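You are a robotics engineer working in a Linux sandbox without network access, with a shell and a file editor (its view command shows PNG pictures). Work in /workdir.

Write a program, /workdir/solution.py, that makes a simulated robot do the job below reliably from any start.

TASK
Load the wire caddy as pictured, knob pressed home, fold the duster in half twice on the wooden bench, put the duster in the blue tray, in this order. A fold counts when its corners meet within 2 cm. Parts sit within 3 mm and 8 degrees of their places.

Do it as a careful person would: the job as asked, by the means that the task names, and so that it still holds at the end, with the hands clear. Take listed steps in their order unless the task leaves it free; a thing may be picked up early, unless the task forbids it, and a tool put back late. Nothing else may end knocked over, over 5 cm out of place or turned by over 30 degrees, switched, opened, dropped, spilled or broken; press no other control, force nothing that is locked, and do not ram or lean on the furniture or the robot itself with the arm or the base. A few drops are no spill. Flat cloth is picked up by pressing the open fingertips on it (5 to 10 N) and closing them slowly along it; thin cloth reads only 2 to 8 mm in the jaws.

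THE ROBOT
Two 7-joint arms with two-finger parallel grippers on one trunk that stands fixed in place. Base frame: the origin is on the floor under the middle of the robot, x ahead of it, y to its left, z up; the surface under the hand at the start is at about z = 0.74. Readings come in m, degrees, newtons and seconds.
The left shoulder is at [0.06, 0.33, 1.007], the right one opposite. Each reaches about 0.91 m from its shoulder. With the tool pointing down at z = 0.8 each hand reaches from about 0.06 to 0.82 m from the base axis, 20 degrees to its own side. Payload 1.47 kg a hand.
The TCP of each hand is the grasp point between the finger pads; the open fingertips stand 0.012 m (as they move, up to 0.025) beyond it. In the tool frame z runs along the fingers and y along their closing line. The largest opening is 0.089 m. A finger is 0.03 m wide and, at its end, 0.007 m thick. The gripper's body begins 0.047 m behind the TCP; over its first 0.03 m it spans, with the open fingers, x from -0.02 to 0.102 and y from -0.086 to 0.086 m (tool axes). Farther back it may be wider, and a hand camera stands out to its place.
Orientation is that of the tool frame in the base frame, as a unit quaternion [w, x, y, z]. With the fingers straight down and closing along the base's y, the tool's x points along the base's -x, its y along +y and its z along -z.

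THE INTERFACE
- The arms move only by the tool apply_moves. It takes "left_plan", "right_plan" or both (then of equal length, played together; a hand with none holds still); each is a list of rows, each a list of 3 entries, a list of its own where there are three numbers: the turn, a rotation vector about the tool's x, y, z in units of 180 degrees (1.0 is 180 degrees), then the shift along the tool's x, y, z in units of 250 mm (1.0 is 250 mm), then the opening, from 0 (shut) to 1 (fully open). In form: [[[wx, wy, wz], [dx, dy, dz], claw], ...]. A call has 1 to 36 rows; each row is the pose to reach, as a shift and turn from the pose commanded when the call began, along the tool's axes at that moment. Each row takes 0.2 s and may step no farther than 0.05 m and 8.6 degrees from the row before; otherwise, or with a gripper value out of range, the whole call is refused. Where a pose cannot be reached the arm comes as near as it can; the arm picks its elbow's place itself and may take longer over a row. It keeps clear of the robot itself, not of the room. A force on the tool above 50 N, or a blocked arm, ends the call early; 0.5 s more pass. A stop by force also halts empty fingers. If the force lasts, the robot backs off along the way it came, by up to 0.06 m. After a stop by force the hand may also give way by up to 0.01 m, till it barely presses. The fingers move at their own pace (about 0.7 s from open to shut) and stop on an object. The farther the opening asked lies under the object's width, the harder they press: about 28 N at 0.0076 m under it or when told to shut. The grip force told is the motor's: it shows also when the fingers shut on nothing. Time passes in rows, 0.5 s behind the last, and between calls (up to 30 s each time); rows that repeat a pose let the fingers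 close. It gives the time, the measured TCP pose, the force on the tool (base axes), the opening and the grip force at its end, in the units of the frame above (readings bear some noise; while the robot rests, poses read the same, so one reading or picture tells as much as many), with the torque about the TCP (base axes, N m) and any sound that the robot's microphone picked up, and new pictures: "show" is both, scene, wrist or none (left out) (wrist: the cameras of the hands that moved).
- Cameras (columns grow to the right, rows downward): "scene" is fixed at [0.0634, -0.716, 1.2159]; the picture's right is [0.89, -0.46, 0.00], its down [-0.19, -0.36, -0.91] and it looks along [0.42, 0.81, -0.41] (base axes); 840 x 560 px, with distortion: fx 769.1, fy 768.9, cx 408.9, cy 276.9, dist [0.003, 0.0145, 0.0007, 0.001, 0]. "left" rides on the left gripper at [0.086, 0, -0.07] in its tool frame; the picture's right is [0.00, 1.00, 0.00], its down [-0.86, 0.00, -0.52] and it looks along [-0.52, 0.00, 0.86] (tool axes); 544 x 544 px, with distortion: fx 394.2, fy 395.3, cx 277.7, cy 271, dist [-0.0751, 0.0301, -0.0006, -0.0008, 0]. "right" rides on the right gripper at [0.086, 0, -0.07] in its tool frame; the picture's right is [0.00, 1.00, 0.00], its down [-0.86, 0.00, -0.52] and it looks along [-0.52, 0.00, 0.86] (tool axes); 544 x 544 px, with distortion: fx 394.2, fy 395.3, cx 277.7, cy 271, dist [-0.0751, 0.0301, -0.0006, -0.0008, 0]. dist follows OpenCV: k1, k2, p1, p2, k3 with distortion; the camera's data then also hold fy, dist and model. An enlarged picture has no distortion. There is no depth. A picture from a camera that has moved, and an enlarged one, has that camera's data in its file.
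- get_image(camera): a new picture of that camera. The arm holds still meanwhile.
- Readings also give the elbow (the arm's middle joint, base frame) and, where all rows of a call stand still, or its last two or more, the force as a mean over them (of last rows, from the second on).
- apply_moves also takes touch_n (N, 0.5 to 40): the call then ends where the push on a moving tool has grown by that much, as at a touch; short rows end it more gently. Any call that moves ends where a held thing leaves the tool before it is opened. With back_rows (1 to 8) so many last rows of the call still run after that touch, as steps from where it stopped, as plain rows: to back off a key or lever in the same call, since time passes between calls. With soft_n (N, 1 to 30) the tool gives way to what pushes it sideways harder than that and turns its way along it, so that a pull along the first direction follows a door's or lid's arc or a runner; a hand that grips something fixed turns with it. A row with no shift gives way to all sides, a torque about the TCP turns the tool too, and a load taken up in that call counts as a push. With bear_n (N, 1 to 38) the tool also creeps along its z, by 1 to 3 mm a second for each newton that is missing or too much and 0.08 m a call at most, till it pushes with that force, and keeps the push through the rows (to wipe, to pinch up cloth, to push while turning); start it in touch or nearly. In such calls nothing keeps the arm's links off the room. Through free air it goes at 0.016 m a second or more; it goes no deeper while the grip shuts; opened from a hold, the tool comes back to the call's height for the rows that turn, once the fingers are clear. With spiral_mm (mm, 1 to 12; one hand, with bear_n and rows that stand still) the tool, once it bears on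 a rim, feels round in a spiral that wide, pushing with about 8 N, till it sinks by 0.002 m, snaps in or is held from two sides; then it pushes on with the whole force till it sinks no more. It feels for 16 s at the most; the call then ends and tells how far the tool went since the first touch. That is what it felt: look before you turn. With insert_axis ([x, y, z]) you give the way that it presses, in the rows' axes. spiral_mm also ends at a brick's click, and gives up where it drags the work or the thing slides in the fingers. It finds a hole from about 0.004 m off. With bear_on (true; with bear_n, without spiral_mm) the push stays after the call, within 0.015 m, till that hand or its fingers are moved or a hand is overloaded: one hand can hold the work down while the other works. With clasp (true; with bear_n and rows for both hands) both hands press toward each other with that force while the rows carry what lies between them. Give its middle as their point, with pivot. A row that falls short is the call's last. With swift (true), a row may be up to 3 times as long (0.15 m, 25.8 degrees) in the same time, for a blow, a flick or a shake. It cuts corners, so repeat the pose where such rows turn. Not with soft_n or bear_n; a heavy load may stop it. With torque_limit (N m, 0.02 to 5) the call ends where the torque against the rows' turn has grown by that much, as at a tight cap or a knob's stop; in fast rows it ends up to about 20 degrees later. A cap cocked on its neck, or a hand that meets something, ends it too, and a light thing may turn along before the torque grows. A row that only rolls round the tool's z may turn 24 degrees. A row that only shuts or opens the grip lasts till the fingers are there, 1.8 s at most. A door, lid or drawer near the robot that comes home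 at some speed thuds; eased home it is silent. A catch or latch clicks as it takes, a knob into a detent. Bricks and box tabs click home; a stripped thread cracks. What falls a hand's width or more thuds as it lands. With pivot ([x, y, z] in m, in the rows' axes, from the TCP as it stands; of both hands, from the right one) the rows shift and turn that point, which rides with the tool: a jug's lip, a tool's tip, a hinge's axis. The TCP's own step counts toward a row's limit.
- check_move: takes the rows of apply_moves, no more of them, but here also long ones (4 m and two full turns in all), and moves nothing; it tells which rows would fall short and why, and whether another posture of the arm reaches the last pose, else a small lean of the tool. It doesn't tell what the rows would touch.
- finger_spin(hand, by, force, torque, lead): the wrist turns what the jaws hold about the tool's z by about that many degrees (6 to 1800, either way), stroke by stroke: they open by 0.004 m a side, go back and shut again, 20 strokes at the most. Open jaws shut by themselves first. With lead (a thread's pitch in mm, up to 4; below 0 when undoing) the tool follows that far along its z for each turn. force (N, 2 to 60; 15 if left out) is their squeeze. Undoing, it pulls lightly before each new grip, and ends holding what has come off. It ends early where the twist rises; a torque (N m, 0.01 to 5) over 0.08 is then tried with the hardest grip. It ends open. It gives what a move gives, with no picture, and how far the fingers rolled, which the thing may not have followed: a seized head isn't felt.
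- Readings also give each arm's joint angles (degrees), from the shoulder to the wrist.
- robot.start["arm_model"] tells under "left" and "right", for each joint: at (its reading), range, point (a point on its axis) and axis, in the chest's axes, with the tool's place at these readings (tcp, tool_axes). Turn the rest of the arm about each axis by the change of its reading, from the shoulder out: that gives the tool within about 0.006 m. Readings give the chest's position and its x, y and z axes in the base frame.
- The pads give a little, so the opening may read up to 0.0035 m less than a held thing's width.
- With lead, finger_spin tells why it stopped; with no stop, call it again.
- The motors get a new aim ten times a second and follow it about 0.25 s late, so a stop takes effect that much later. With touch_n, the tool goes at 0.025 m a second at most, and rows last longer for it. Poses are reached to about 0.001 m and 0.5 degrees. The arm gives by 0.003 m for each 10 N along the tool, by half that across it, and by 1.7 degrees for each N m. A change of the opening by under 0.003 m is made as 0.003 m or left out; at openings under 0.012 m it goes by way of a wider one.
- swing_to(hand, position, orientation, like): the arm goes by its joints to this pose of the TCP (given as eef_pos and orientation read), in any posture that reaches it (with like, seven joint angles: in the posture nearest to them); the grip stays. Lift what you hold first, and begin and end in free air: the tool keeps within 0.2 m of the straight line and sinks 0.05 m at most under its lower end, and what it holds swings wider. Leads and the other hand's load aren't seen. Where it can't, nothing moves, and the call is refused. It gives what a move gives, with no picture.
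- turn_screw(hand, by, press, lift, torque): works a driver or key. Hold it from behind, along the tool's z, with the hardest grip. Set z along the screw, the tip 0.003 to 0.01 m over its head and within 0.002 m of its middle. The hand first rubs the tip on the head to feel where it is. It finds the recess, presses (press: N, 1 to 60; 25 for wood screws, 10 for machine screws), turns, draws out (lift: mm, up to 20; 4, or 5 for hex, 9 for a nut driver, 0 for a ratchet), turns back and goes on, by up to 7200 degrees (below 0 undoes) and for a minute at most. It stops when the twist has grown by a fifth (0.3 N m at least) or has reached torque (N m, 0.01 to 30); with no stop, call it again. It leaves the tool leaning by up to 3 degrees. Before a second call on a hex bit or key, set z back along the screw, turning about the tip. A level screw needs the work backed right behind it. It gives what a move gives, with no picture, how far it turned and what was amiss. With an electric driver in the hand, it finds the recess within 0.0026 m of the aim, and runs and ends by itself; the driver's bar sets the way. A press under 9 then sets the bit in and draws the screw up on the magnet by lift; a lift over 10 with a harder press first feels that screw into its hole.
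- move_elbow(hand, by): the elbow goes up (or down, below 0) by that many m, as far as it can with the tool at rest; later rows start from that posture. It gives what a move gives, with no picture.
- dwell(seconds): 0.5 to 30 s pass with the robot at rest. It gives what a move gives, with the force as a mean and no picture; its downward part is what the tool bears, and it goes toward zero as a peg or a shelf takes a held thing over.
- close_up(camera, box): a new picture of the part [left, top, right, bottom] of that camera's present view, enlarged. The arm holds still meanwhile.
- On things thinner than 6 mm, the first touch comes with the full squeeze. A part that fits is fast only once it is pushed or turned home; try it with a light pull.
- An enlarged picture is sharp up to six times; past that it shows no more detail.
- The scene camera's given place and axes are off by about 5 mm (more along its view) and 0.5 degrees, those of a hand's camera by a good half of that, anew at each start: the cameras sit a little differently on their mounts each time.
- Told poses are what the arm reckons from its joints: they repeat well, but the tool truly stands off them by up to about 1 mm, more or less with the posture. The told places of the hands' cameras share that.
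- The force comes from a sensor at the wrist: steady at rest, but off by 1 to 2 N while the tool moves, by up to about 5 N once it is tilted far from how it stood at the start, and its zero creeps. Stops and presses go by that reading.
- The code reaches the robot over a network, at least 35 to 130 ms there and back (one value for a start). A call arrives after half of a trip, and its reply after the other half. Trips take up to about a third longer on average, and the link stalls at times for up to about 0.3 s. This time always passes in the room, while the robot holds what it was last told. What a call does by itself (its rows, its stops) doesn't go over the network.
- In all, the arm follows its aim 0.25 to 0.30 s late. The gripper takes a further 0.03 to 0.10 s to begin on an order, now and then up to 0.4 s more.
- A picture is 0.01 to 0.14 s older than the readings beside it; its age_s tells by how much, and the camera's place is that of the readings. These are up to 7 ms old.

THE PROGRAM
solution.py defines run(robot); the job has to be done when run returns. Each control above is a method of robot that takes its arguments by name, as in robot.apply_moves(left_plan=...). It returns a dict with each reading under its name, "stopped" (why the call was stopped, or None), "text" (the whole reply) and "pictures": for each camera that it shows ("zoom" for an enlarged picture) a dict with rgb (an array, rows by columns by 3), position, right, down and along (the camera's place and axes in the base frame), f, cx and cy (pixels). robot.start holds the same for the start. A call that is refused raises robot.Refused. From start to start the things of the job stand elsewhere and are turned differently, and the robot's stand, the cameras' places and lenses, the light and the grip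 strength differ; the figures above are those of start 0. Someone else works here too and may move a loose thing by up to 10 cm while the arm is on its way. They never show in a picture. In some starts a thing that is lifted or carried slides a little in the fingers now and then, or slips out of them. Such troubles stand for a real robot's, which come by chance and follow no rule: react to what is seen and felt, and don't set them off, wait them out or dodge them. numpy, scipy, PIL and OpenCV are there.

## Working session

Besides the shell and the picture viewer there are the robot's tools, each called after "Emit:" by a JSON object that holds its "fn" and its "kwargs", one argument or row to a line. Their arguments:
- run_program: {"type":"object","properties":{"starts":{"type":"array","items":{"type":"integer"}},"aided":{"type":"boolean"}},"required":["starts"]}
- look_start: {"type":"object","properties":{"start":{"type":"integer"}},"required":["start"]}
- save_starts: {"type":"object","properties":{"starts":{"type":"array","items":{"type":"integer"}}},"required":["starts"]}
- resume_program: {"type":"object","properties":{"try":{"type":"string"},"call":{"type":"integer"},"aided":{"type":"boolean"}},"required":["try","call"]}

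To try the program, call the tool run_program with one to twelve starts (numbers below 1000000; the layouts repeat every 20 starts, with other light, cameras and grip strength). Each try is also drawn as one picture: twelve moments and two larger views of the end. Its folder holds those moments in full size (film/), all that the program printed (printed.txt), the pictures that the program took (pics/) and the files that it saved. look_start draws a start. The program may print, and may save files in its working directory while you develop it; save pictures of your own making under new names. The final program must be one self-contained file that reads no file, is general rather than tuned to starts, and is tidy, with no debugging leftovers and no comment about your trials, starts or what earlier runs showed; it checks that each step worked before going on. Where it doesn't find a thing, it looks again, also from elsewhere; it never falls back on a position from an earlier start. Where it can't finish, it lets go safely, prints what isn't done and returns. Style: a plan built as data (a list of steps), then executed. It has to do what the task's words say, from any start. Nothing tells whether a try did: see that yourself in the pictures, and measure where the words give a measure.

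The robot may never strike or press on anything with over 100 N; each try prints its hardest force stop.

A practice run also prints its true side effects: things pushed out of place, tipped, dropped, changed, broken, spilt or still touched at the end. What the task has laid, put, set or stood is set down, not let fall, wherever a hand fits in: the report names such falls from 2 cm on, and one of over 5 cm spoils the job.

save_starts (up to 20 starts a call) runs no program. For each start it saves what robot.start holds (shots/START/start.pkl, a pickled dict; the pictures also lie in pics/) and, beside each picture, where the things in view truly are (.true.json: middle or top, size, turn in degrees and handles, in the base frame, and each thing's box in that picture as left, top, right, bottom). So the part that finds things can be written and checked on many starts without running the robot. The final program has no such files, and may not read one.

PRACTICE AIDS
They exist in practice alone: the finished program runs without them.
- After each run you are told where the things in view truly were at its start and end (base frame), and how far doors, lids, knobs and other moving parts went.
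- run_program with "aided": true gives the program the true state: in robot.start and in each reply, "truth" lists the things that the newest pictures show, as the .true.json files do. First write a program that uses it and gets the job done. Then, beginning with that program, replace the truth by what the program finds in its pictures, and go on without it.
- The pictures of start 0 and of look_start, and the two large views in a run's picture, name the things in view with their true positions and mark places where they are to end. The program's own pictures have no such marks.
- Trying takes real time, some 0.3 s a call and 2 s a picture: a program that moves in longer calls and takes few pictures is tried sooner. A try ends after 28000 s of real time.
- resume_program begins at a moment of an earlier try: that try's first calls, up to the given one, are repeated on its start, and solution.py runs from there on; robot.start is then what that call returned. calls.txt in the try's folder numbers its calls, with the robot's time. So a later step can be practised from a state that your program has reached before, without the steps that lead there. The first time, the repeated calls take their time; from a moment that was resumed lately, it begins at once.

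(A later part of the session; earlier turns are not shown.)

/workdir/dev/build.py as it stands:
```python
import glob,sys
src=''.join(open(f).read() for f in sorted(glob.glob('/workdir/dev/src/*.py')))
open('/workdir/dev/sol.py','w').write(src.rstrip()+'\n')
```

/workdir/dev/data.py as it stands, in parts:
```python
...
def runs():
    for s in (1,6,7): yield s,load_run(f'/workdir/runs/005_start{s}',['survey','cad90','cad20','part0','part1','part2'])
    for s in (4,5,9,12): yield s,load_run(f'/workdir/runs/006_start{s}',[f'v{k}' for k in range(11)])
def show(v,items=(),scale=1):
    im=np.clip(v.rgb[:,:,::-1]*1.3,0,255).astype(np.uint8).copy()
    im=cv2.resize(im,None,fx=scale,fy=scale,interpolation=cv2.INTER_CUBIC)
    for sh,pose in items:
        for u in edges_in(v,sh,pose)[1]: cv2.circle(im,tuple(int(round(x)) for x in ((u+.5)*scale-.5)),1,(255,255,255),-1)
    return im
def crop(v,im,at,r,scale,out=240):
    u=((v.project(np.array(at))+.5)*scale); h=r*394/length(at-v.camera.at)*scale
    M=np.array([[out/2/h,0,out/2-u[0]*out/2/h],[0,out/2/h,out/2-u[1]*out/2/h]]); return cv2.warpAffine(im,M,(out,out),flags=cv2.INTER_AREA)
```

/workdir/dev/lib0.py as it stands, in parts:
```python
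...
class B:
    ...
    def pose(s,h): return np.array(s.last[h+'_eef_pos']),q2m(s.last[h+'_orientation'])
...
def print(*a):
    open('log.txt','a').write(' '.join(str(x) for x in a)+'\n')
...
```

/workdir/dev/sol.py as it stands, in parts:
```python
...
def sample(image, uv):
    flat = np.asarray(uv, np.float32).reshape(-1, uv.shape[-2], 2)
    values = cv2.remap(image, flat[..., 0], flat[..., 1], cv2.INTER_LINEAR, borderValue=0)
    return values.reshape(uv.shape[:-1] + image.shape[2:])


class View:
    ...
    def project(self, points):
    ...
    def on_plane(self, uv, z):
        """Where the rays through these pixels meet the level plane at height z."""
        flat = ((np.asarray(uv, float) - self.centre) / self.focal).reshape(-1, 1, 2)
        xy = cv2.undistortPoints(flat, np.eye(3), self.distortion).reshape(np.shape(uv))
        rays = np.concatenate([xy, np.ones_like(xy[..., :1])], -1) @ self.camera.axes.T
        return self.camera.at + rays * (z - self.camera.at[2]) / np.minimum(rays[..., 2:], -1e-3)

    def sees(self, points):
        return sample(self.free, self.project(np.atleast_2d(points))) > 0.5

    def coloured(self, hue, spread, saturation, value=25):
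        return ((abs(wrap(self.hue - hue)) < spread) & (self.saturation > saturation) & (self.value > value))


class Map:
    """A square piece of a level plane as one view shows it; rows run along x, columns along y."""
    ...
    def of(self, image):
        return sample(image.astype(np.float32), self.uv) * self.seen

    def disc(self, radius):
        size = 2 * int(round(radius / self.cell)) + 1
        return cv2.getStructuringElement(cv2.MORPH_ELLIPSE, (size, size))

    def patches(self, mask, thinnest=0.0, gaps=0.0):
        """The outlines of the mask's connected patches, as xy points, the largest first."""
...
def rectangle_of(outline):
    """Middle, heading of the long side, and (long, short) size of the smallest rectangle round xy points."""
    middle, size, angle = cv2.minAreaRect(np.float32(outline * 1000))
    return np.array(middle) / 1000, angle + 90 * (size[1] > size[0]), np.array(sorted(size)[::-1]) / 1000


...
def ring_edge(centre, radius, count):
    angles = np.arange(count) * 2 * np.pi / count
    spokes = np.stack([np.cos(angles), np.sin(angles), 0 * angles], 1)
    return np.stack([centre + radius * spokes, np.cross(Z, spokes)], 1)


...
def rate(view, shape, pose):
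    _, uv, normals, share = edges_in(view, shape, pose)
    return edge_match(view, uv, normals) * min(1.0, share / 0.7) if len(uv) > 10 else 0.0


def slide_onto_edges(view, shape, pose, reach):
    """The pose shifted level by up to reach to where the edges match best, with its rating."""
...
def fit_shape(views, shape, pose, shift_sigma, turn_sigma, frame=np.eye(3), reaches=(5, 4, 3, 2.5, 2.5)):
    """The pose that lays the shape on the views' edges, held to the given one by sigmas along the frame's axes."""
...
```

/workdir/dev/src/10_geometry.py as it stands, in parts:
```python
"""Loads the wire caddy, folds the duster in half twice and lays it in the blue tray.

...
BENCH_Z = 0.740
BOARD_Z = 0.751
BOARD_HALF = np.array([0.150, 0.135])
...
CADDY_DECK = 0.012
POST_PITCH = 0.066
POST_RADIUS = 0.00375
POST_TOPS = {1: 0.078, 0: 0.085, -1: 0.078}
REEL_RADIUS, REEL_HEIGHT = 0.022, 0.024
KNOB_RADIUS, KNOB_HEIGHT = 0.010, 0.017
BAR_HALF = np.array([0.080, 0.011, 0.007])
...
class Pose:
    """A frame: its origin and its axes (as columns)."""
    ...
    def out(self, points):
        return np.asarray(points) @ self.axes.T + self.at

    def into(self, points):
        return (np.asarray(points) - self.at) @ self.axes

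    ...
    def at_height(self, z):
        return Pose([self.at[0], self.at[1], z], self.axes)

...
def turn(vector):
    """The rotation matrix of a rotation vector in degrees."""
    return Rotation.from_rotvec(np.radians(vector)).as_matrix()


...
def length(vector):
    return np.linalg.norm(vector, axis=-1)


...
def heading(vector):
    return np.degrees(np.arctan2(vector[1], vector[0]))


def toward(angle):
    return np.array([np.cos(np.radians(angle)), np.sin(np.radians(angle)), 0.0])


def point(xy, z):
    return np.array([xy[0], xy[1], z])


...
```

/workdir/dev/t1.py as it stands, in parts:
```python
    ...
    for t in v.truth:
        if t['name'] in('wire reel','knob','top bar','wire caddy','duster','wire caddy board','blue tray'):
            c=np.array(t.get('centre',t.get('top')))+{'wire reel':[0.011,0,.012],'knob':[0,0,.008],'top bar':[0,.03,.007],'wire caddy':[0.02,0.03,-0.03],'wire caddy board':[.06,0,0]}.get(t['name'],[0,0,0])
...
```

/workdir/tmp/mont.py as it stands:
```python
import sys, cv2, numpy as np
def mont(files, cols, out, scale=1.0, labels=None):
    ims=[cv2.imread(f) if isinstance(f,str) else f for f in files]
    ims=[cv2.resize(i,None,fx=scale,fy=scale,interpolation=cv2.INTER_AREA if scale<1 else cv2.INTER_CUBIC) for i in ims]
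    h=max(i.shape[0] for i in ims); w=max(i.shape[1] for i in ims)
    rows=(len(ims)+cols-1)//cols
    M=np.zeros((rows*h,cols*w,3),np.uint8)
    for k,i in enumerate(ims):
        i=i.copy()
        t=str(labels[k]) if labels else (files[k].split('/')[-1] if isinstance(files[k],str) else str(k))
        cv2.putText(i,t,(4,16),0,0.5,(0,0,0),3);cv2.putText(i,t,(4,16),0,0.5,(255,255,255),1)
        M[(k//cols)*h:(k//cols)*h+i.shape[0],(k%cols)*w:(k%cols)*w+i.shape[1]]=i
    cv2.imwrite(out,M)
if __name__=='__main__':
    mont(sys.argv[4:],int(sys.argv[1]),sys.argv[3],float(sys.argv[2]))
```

View /workdir/tmp/a.png

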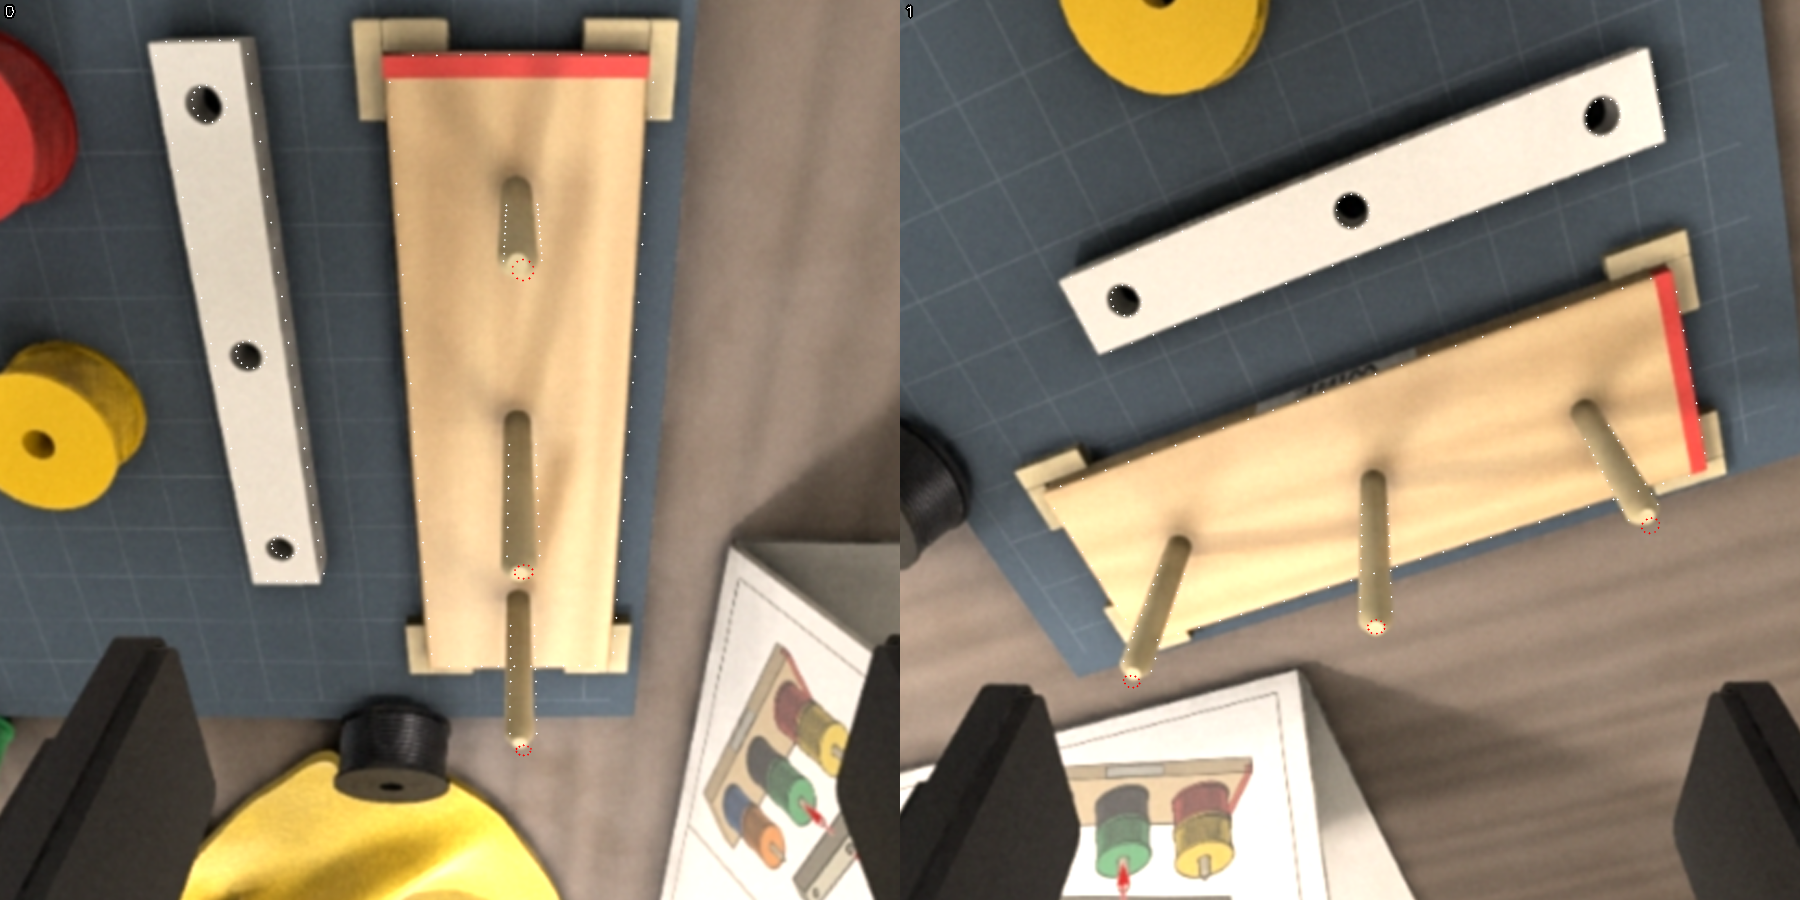

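```bash
cd /workdir/dev && sed -i 's/POST_TOPS = {1: 0.078, 0: 0.085, -1: 0.078}/POST_TOPS = {1: 0.0755, 0: 0.085, -1: 0.0755}/; s/POST_RADIUS = 0.00375/POST_RADIUS = 0.004/' src/10_geometry.py && cat > src/30_find.py <<'EOF'
# ---------------------------------------------------------------- finding the rigid things

COLOURS = {"red": (2, 9, 0.35), "orange": (21, 9, 0.50), "yellow": (44, 9, 0.52), "green": (135, 25, 0.22),
           "blue": (221, 14, 0.42), "purple": (284, 20, 0.22), "duster": (43, 10, 0.50)}
LEVEL = [0.1, 0.1]


def painted(view, colour):
    if colour == "black":
        return (abs(view.warmth - 0.03) < 0.13) & (abs(view.greenness) < 0.08) & (view.value < 130)
    if colour == "white":
        return (view.saturation < 0.2) & (view.value > 135)
    if colour == "wood":
        return view.coloured(34, 9, 0.28, 135) & (view.saturation < 0.52)
    if colour == "slate":
        return view.coloured(208, 25, 0.14) & (view.saturation < 0.42)
    return view.coloured(*COLOURS[colour])


def share_painted(view, colour, points):
    """The share of those of the points in sight that show this colour."""
    points = points[view.sees(points)]
    return sample(np.float32(painted(view, colour)), view.project(points)).mean() if len(points) else 0.0


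def find_board(view, middle):
    plan = Map(view, middle, 0.45, BOARD_Z, 0.002)
    for outline in plan.patches(plan.of(painted(view, "slate")) > 0.5, thinnest=0.008)[:2]:
        centre, angle, size = rectangle_of(outline)
        if size[1] < 0.2 or size[0] > 0.36:
            continue
        seeds = [slide_onto_edges(view, board_shape, Pose(point(centre, BOARD_Z), turn(Z * (angle + k))), 0.035)
                 for k in (-2, 0, 2, 88, 90, 92)]
        board = fit_shape([view], board_shape, max(seeds, key=lambda seed: seed[0])[1],
                          [0.01, 0.01, 0.002], LEVEL + [3])
        if rate(view, board_shape, board) > 0.25:
            return board.at_height(BOARD_Z)
    return None


def find_caddy(view, board):
    """The caddy's frame: on the board, x toward its red end."""
    plan = Map(view, board.at, 0.22, BOARD_Z + CADDY_DECK, 0.001)
    for outline in plan.patches(plan.of(painted(view, "wood")) > 0.5, thinnest=0.022, gaps=0.010)[:4]:
        centre, angle, size = rectangle_of(outline)
        if not (0.14 < size[0] < 0.25 and 0.045 < size[1] < 0.10):
            continue
        seeds = [slide_onto_edges(view, caddy_shape, Pose(point(centre, BOARD_Z), turn(Z * (angle + k))), 0.03)
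                 for k in (-4, -2, 0, 2, 4)]
        caddy = fit_shape([view], caddy_shape, max(seeds, key=lambda seed: seed[0])[1],
                          [0.01, 0.01, 0.002], LEVEL + [3])
        stripe = np.linspace((0.096, -0.025, CADDY_DECK), (0.096, 0.025, CADDY_DECK), 12)
        for end in (caddy, caddy * Pose(np.zeros(3), turn(Z * 180))):
            if share_painted(view, "red", end.out(stripe)) > 0.4 and rate(view, caddy_shape, end) > 0.25:
                return end.at_height(BOARD_Z)
    return None


def over_board(board, at, margin=0.0):
    return np.all(abs(board.into(at)[..., :2]) < BOARD_HALF + margin, -1)


def floor_at(board, at):
    return np.where(over_board(board, at), BOARD_Z, BENCH_Z)


class Drum:
    """A reel or the knob. Its frame has z along the bore, toward the end that goes on top."""

    def __init__(self, colour, shape, radius, height, good):
        self.colour, self.shape, self.radius, self.height, self.good = colour, shape, radius, height, good
        self.width = 2 * radius
        self.cloud = np.concatenate([ring_edge(Z * z, share * radius, 24)[:, 0]
                                     for z, share in ((height / 2, 1), (height / 2, 0.5), (0, 1), (-height / 2, 1))])
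        self.skin = np.concatenate([ring_edge(Z * z, 0.65 * radius, 12)[:, 0] for z in (0.4 * height, 0)])

    def spots(self, view, middle, half):
        """Places where a patch of the right colour and size lies, the likeliest first."""
        plan = Map(view, middle, half + 2 * self.radius, BENCH_Z + self.height, self.radius / 11)
        inner = np.pad(plan.disc(0.85 * self.radius), 13)
        outer = plan.disc(2 * self.radius) - np.pad(plan.disc(1.55 * self.radius), 5)
        kernel = inner / inner.sum() - 0.6 * outer / outer.sum()
        match = cv2.filter2D(plan.of(painted(view, self.colour)), -1, kernel)
        match *= length(plan.points[..., :2] - middle[:2]) < half
        peaks = (match > 0.42) & (match == ndimage.maximum_filter(match, 15))
        order = np.argsort(-match[peaks])
        found = []
        for spot in plan.points[peaks][order]:
            if all(length(spot - other) > self.radius for other in found):
                found.append(spot)
        return found[:4]

    def guesses(self, view, spot, board):
        """The ways it may rest there: standing, leaning or lying."""
        def resting(rise, axes):
            floors = {BOARD_Z} if over_board(board, spot, -0.025) else \
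                {BENCH_Z, BOARD_Z} if over_board(board, spot, 0.025) else {BENCH_Z}
            return [Pose(view.on_plane(view.project(spot), floor + rise), axes) for floor in floors]

        poses = resting(self.height / 2, np.eye(3))
        for angle in range(0, 180, 20):
            poses += resting(self.radius, turn(toward(angle) * 90))
        rise = self.radius * np.sin(np.radians(24)) + self.height / 2 * np.cos(np.radians(24))
        return poses + [Pose(view.on_plane(view.project(spot), BENCH_Z + rise), turn(toward(angle) * 24))
                        for angle in range(0, 360, 45)]

    def refine(self, view, guess):
        if guess.tilt < 1:
            return fit_shape([view], self.shape, guess, [0.004, 0.004, 0.001], [1.5, 1.5, 0.01])
        return fit_shape([view], self.shape, guess, [0.004, 0.004, 0.0015], [8, 8, 8])

    def find(self, view, middle, half, board):
        for spot in self.spots(view, middle, half):
            seeds = [slide_onto_edges(view, self.shape, guess, 0.45 * self.radius)
                     for guess in self.guesses(view, spot, board)]
            seeds = seeds[:1] + sorted(seeds[1:], key=lambda seed: -seed[0])[:4]
            poses = [self.refine(view, pose) for _, pose in seeds]
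            best = max(poses, key=lambda pose: rate(view, self.shape, pose) + 0.02 * (pose.tilt < 5))
            if self.shows(view, best):
                return best
        return None

    def shows(self, view, pose):
        return rate(view, self.shape, pose) > self.good and share_painted(view, self.colour, pose.out(self.skin)) > 0.55


class Bar:
    """The top bar. Its frame has x along it and z along its holes."""

    colour, shape, good = "white", staticmethod(bar_shape), 0.45
    width, height = 2 * BAR_HALF[1], 2 * BAR_HALF[2]
    cloud = np.array([[x, y, z] for x in np.linspace(-1, 1, 33) for y in (-1, 0, 1) for z in (-1, 1)]) * BAR_HALF
    skin = np.array([[x, 0, BAR_HALF[2]] for x in (-0.05, -0.04, -0.03, -0.02, 0.02, 0.03, 0.04, 0.05)])
    shows = Drum.shows

    def find(self, view, middle, half, board):
        plan = Map(view, middle, half + 0.09, BOARD_Z + self.height, 0.001)
        for outline in plan.patches(plan.of(painted(view, "white")) > 0.5, thinnest=0.010, gaps=0.012)[:8]:
            centre, angle, size = rectangle_of(outline)
            if not (0.09 < size[0] < 0.19 and 0.015 < size[1] < 0.04):
                continue
            poses = []
            for floor, slope in ((BOARD_Z, 0), (BENCH_Z, 0), (BOARD_Z - 0.002, 6), (BOARD_Z - 0.002, -6)):
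                top = view.on_plane(view.project(point(centre, plan.z)), floor + self.height)
                guess = Pose(top - Z * BAR_HALF[2], turn(Z * angle) @ turn(Y * slope))
                guess = slide_onto_edges(view, bar_shape, guess, 0.008 + abs(0.16 - size[0]) / 2)[1]
                poses.append(fit_shape([view], bar_shape, guess, [0.004, 0.004, 0.002], [1, 1 + abs(slope) / 2, 3],
                                       guess.axes))
            best = max(poses, key=lambda pose: rate(view, bar_shape, pose) + 0.02 * (pose.tilt < 2))
            if self.shows(view, best):
                return best
        return None


PARTS = {colour + " reel": Drum(colour, reel_shape, REEL_RADIUS, REEL_HEIGHT, 0.3)
         for colour in ("red", "black", "blue", "yellow", "green", "orange")}
PARTS["top bar"] = Bar()
PARTS["knob"] = Drum("purple", knob_shape, KNOB_RADIUS, KNOB_HEIGHT, 0.3)


EOF
cat > t3.py <<'EOF'
from data import *
import time
np.set_printoptions(precision=1,suppress=True,linewidth=150)
ims=[];labs=[]
for s,(mount,gain,vs) in runs():
    v=vs[0]; g=lambda n:[t for t in v.truth if t['name']==n]
    t0=time.time()
    board=find_board(v,np.array([0.5,0.35])); caddy=find_caddy(v,board)
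    ct=np.r_[g('wire caddy')[0]['centre'][:2],BOARD_Z]
    print(s,'board',(board.at-g('wire caddy board')[0]['centre'])*1000,round(heading(board.axes[:,0]),1),round(rate(v,board_shape,board),2),'caddy',(caddy.at-ct)*1000,round(heading(caddy.axes[:,0]),1),round(rate(v,caddy_shape,caddy),2),round(time.time()-t0,2))
    if len(vs)==6:
        for use in ([1],[2],[1,2]):
            c=fit_shape([vs[k] for k in use],caddy_shape,caddy,[.004,.004,.002],LEVEL+[2]); print('    caddy',use,(c.at-ct)*1000,round(heading(c.axes[:,0]),2),round(rate(vs[use[0]],caddy_shape,c),2))
    T=g('wire reel')+g('top bar')+g('knob')
    for (name,part),t in zip(PARTS.items(),T):
        row=[]
        for k,w in enumerate(vs[:6]):
            c=np.array(t['centre'])
            if not w.sees(c+part.cloud).mean()>0.9 or (k and length(c-w.camera.at)>0.24): continue
            t0=time.time(); p=part.find(w,board.at if k==0 else c,0.28 if k==0 else 0.12,board)
            row.append('%d:None'%k if p is None else '%d:%s t%d r%.2f'%(k,(p.at-c)*1000,p.tilt,rate(w,part.shape,p)))
            if (p is None or t['tilt'] or name=='black reel') and len(ims)<40:
                ims.append(crop(w,show(w,[(part.shape,p)] if p else [],3),c,0.04 if name!='knob' else 0.022,3,220)); labs.append(f'{s} {k} {name}')
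        print('  ',name[:6],t['tilt'],' | '.join(row))
mont(ims,8,'/workdir/tmp/a.png',1,labs)
EOF
time python3 t3.py
```

```text
Traceback (most recent call last):
  File "/workdir/dev/t3.py", line 8, in <module>
    board=find_board(v,np.array([0.5,0.35])); caddy=find_caddy(v,board)
                                                    ~~~~~~~~~~^^^^^^^^^
  File "/workdir/dev/sol.py", line 480, in find_caddy
    plan = Map(view, board.at, 0.22, BOARD_Z + CADDY_DECK, 0.001)
                     ^^^^^^^^
AttributeError: 'NoneType' object has no attribute 'at'

real	0m1.931s
user	0m1.603s
sys	0m0.383s
```

View /workdir/tmp/a.png

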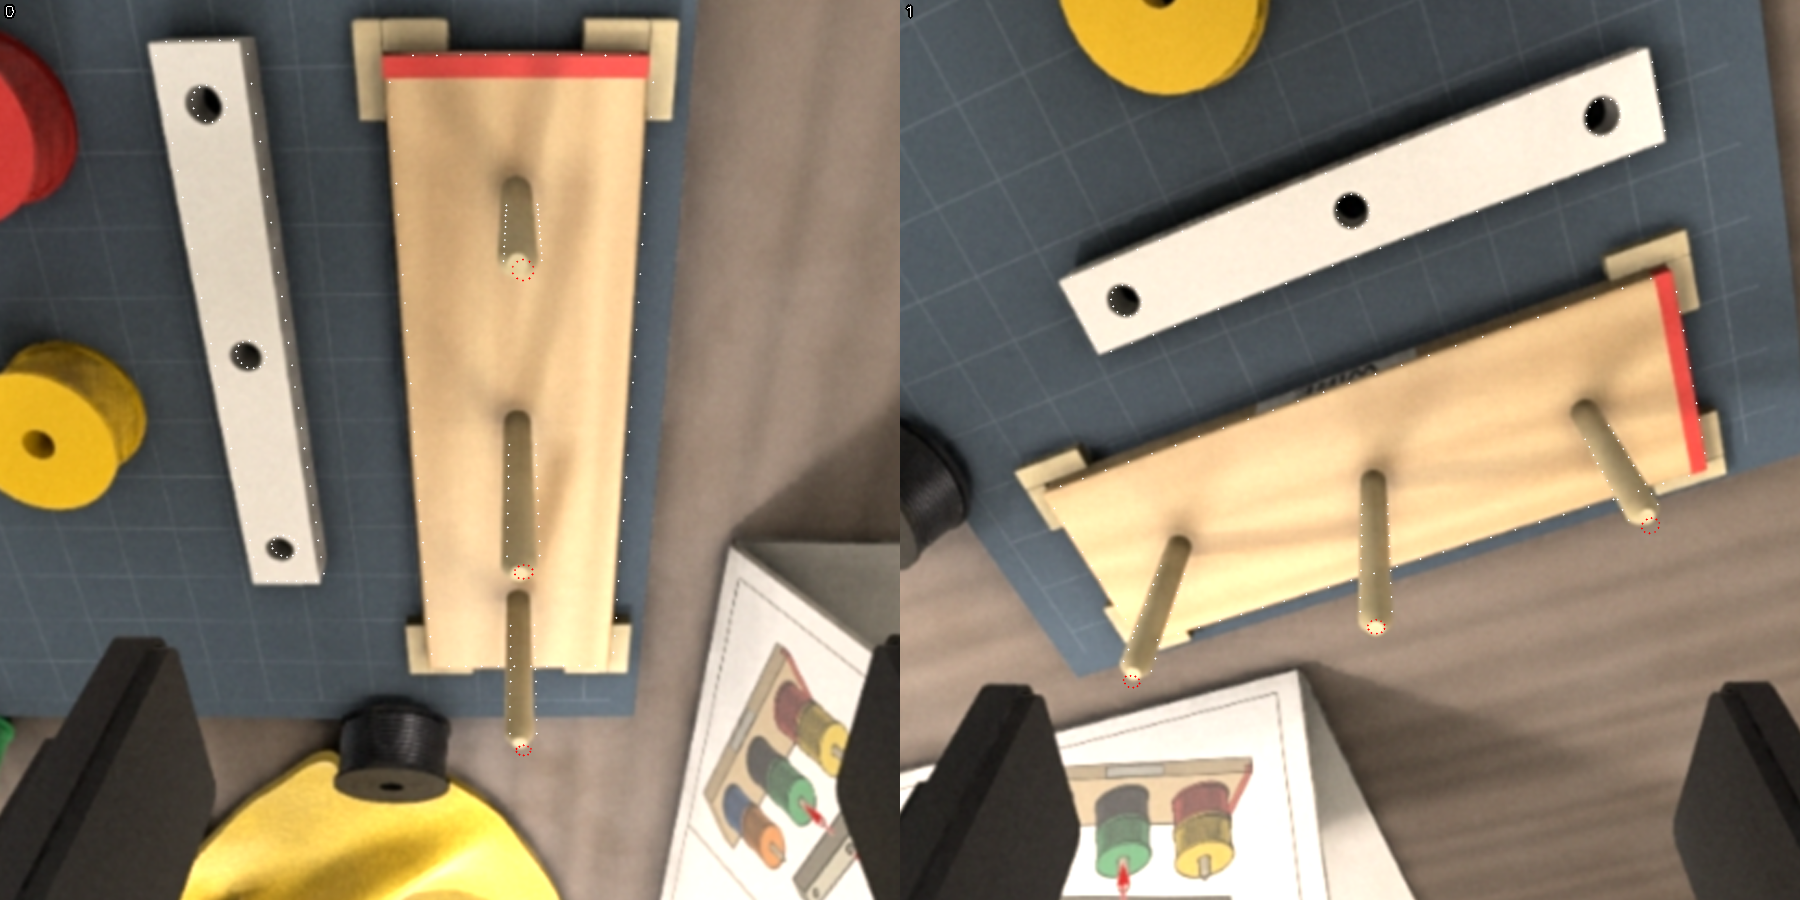

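```bash
cd /workdir/dev && cat > t4.py <<'EOF'
from data import *
ims=[]
for s,(mount,gain,vs) in runs():
    v=vs[0]; im=show(v)//2
    for c,col in (('slate',(255,128,0)),('black',(0,0,255)),('wood',(0,200,200)),('white',(255,255,255))): im[painted(v,c)&(v.free>0)]=col
    ims.append(im)
    plan = Map(v, np.array([.5,.35]), 0.45, BOARD_Z, 0.002)
    for o in plan.patches(plan.of(painted(v, "slate")) > 0.5, thinnest=0.008)[:1]:
        c,a,sz=rectangle_of(o); b=[t for t in v.truth if t['name']=='wire caddy board'][0]['centre']
        print(s,c,a,sz,b,rate(v,board_shape,Pose(point(b,BOARD_Z))),np.percentile(v.warmth[painted(v,'slate')],[5,50,95]))
mont(ims,4,'/workdir/tmp/a.png',0.7)
EOF
python3 t4.py
```

```text
1 [0.457 0.256] 0.0 [0.13799997 0.08399998] [0.44, 0.345, 0.748] 0.57080482391494 [-0.18661451 -0.16503954 -0.14798737]
6 [0.346 0.539] 0.0 [0.108 0.078] [0.44, 0.445, 0.748] 0.6036788646101 [-0.20549726 -0.16672635 -0.14790714]
7 [0.52987695 0.44393686] 90.59065717458725 [0.26547043 0.1782998 ] [0.59, 0.445, 0.748] 0.5166685116800485 [-0.19560931 -0.16343141 -0.14828353]
4 [0.479 0.313] 180.0 [0.27  0.206] [0.49, 0.345, 0.748] 0.45736865773312313 [-0.19645691 -0.16916227 -0.14933252]
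5 [0.545 0.225] 0.0 [0.23  0.122] [0.54, 0.295, 0.748] 0.5924174417490009 [-0.17577224 -0.1592555  -0.14813175]
9 [0.42299994 0.21599997] 0.0 [0.16199997 0.10399998] [0.49, 0.295, 0.748] 0.5934674843017945 [-0.19374752 -0.16295004 -0.14754124]
12 [0.43733514 0.48641083] 17.10272979736328 [0.11395827 0.07440373] [0.54, 0.395, 0.748] 0.6392771304686283 [-0.19573808 -0.16007042 -0.14768815]
```

View /workdir/tmp/a.png

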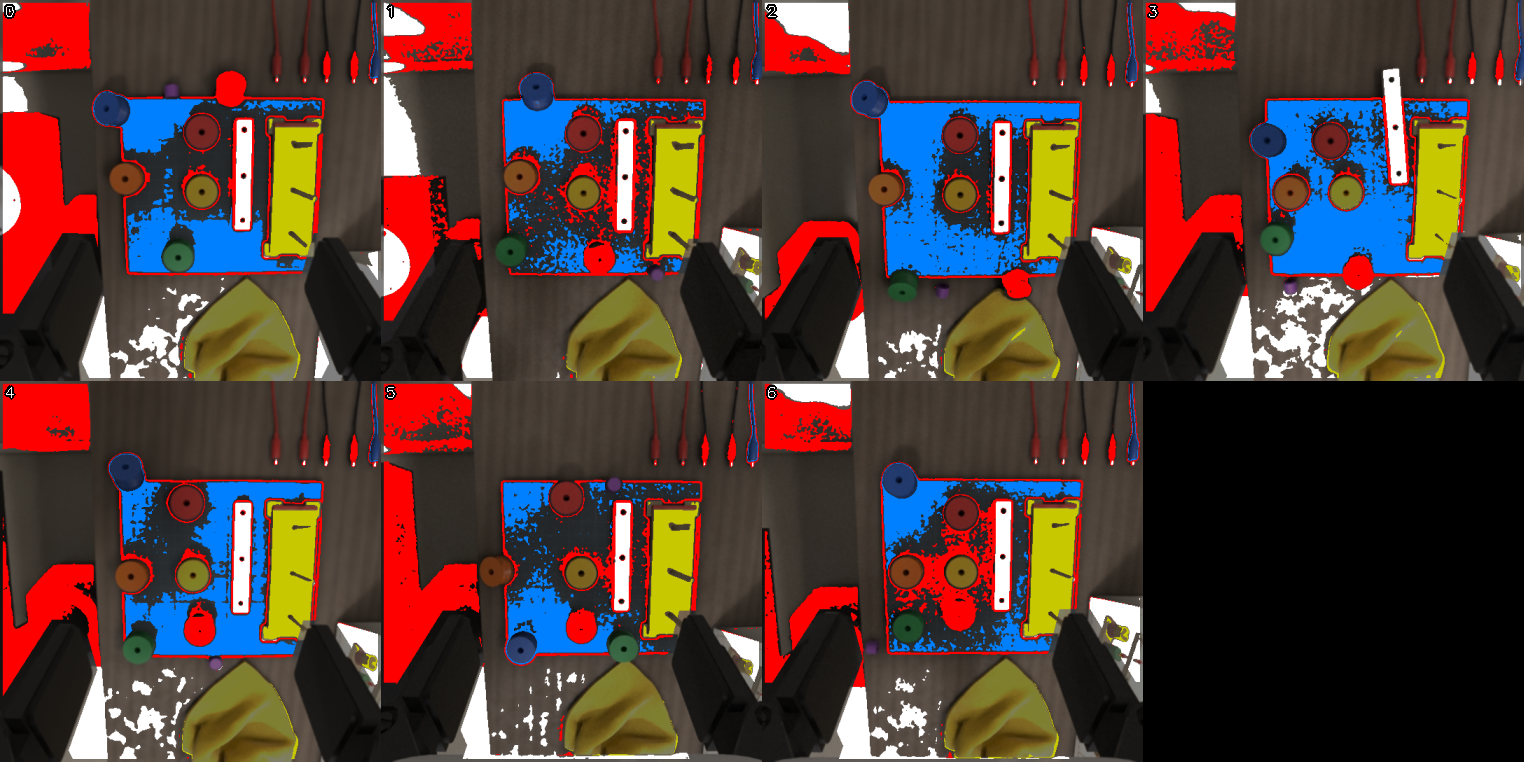

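```bash
cd /workdir/dev && python3 - <<'EOF'
s=open('src/30_find.py').read()
s=s.replace('''(abs(view.warmth - 0.03) < 0.13) & (abs(view.greenness) < 0.08) & (view.value < 130)''','''(abs(view.warmth - 0.05) < 0.1) & (abs(view.greenness) < 0.07) & (view.value < 130)''')
s=s.replace('''(view.saturation < 0.2) & (view.value > 135)''','''(view.saturation < 0.22) & (view.value > 115)''')
s=s.replace('''view.coloured(208, 25, 0.14) & (view.saturation < 0.42)''','''view.coloured(208, 40, 0.04) & (view.saturation < 0.42)''')
s=s.replace('''        for outline in plan.patches(plan.of(painted(view, "white")) > 0.5, thinnest=0.010, gaps=0.012)[:8]:
''','''        light = plan.of(painted(view, "white") * view.value)
        for outline in [patch for level in (175, 150, 120) for patch in plan.patches(light > level, 0.010, 0.012)[:8]]:
''')
open('src/30_find.py','w').write(s)
EOF
time python3 t3.py
```

```text
1 board [-2.7 -0.1  3. ] 0.3 0.65 caddy [-2.2  0.8  0. ] 90.3 0.8 0.68
    caddy [1] [-1.7  0.9 -0.5] 90.21 0.78
    caddy [2] [-1.9  0.2 -0.2] 90.2 0.73
    caddy [1, 2] [-1.7  0.3 -0.6] 90.17 0.77
   red re 0 0:[-2.8 -0.  -0.2] t0 r0.91 | 3:[-1.2 -0.4  0.4] t0 r0.90 | 4:[-0.6 -0.2  0. ] t0 r0.89 | 5:[-1.6  0.1  1.3] t0 r0.88
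   black  23 0:[-3.3  0.   0.7] t22 r0.67 | 3:[-0.9  0.   0.7] t22 r0.71 | 4:[-1.   0.3  0.8] t23 r0.71
   blue r 23 0:[-3.  -1.   0.8] t21 r0.77 | 4:[-0.5 -0.8  1.5] t22 r0.82
   yellow 0 0:[-2.2 -0.7 -0.1] t2 r0.93 | 5:[-1.7 -0.7 -0.1] t0 r0.90
   green  0 0:[-2.  -0.7 -0.2] t0 r0.84
   orange 0 0:[-3.  -0.8  0. ] t1 r0.87
   top ba 0 0:[-2.6  0.2 -0.3] t0 r0.94 | 5:[-1.4  0.4  0.7] t0 r0.95
   knob 90 0:[-3.7  0.2 -1.5] t1 r0.54 | 3:[-1.8 -1.2  0.1] t91 r0.58 | 4:[-1.1 -1.   0. ] t91 r0.60
6 board [0.8 0.9 3. ] -180.0 0.61 caddy [0.7 1.3 0. ] 90.0 0.8 0.68
    caddy [1] [ 0.5  1.1 -0.5] 90.12 0.76
    caddy [2] [-0.6  0.2 -0.5] 90.09 0.73
    caddy [1, 2] [ 0.4  0.1 -1.8] 90.04 0.76
   red re 0 0:[ 0.5  1.1 -0.1] t0 r0.91 | 5:[-0.   0.1  1.1] t0 r0.87
   black  0 0:[0.8 0.2 0.1] t1 r0.63 | 4:[0.3 0.4 0.9] t0 r0.70
   blue r 26 0:[-0.1  1.2 -0.2] t24 r0.73 | 3:[-0.8  1.   0. ] t22 r0.87
   yellow 0 0:[ 0.8  0.2 -0.1] t2 r0.93 | 5:[-0.  -0.   0.3] t0 r0.92
   green  0 0:[ 0.6  0.5 -0.2] t0 r0.83
   orange 0 0:[ 0.1  0.5 -0.1] t2 r0.91
   top ba 0 0:[0.6 1.  0.3] t0 r0.94 | 5:[0.  0.3 0.6] t0 r0.94
   knob 0 0:[ 6.2 -6.  -7.7] t27 r0.73 | 4:[0.1 0.7 0.8] t2 r0.61
7 board [-1.7 -2.1  3. ] -179.9 0.64 caddy [-1.4 -1.1  0. ] 90.2 0.77 0.55
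    caddy [1] [-1.3 -0.1  0.1] 89.95 0.81
    caddy [2] [-0.5 -0.3  0.8] 90.05 0.73
    caddy [1, 2] [-1.1 -0.1  1.4] 90.03 0.79
   red re 0 0:[-1.8 -1.5 -0.2] t0 r0.92 | 5:[-0.9  0.3  0.6] t1 r0.90
   black  22 0:[-1.7 -1.5  0.8] t22 r0.72 | 3:None
   blue r 24 0:[-1.8 -2.1  0.8] t21 r0.76
   yellow 0 0:[-1.5 -2.1  0. ] t2 r0.93 | 5:[-0.9  0.2  0.8] t0 r0.91
   green  23 0:[-1.7 -2.6  0.8] t22 r0.83 | 4:[-0.2  0.5  1.8] t22 r0.84
   orange 0 0:[-2.2 -2.   0. ] t1 r0.90
   top ba 0 0:[-1.5 -1.6 -0.4] t1 r0.95 | 5:[-0.8  0.5  0.9] t0 r0.95
   knob 90 0:[-0.8  2.   9.3] t0 r0.57 | 4:[-0.5 -0.5  0. ] t89 r0.68
4 board [-5.4 -2.2  3. ] -179.9 0.53 caddy [ 1.6 -1.1  0. ] 90.2 0.77 0.5
   red re 0 0:[ 1.  -1.6 -0.2] t0 r0.90 | 4:[ 0.4 -0.7  0.4] t0 r0.86
   black  0 0:[  2.5  -7.7 -10.8] t1 r0.65
   blue r 0 0:[ 0.6 -1.8 -0.3] t1 r0.84
   yellow 0 0:[ 1.5 -2.3 -0. ] t3 r0.92 | 1:[ 3.4 -1.8 -1.6] t12 r0.91
   green  0 0:[ 1.1 -2.6 -0.3] t1 r0.82
   orange 0 0:[ 0.9 -2.3 -0.1] t2 r0.88
   top ba 0 0:[ 1.1 -1.5  0.3] t0 r0.93 | 3:[ 0.4 -0.3  1.2] t0 r0.92 | 4:[0.7 0.  1. ] t0 r0.93 | 5:[ 0.3 -0.4  0.5] t0 r0.92
   knob 90 0:[ 1.4 -5.8  1.5] t31 r0.53
5 board [-6.3  0.8  3. ] -179.9 0.62 caddy [0.7 1.2 0. ] 89.9 0.75 0.58
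   red re 0 0:[ 0.   1.2 -0.1] t1 r0.90 | 3:[0.1 0.8 0.8] t0 r0.89 | 4:[0.2 0.8 0.8] t0 r0.89
   black  0 0:[ 0.2  0.3 -0.3] t1 r0.66
   blue r 25 0:[0.2 0.4 0.3] t23 r0.80
   yellow 0 0:[ 0.3  0.1 -0.1] t2 r0.92 | 1:[-0.2 -0.4  0.3] t3 r0.91
   green  0 0:[-0.7 -1.2 -3.3] t1 r0.80
   orange 0 0:[-0.2  0.4 -0.1] t2 r0.88
   top ba 0 0:[0.3 0.8 0.1] t0 r0.94 | 3:[0.4 1.1 1. ] t0 r0.95
   knob 0 0:[ 0.3 -0.7  0.3] t1 r0.60
9 board [-0.7 -0.3  3. ] 180.0 0.6 caddy [-0.4  0.   0. ] 90.1 0.81 0.66
   red re 0 0:[-0.7  0.3 -0. ] t2 r0.90 | 4:[0.1 0.2 0.2] t0 r0.89
   black  0 0:[-0.8 -0.5 -0.1] t1 r0.64
   blue r 0 0:[-1.  -0.5  0. ] t0 r0.86
   yellow 0 0:[-0.6 -0.6  0. ] t2 r0.93 | 1:[-0.1 -0.3  0.8] t0 r0.92
   green  0 0:[-0.5 -0.4 -0.1] t0 r0.77
   orange 24 0:[-0.7 -0.2 -0.1] t22 r0.79
   top ba 0 0:[-0.7 -0.2 -0.4] t0 r0.95
   knob 0 0:[-0.3 -0.1  0.3] t1 r0.85 | 3:[-0.1 -0.3  1.7] t1 r0.78 | 4:[0.5 0.6 1.3] t3 r0.78
12 board [-7.   0.5  3. ] -179.9 0.66 caddy [-0.6  0.8  0. ] 90.0 0.76 0.62
   red re 0 0:[-1.1  0.8 -0.1] t0 r0.91 | 1:[-0.9  0.3  0.6] t0 r0.90 | 3:[-0.3  0.8  0.7] t0 r0.89 | 4:[-0.6  0.9  0.3] t0 r0.89
   black  0 0:[-1.3  0.2 -0.1] t1 r0.64
   blue r 0 0:[-1.4  1.   0. ] t1 r0.84
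   yellow 0 0:[-1.   0.2 -0. ] t2 r0.93 | 1:[-0.3 -0.5 -0.3] t4 r0.91
   green  0 0:[-1.4  0.4 -0.1] t0 r0.84
   orange 0 0:[-1.4  0.4 -0. ] t1 r0.90
   top ba 0 0:[-1.1  0.6 -0. ] t0 r0.95
   knob 90 0:[-2.2  1.9  1.8] t25 r0.52
real	0m42.055s
user	0m41.037s
sys	0m1.449s
```

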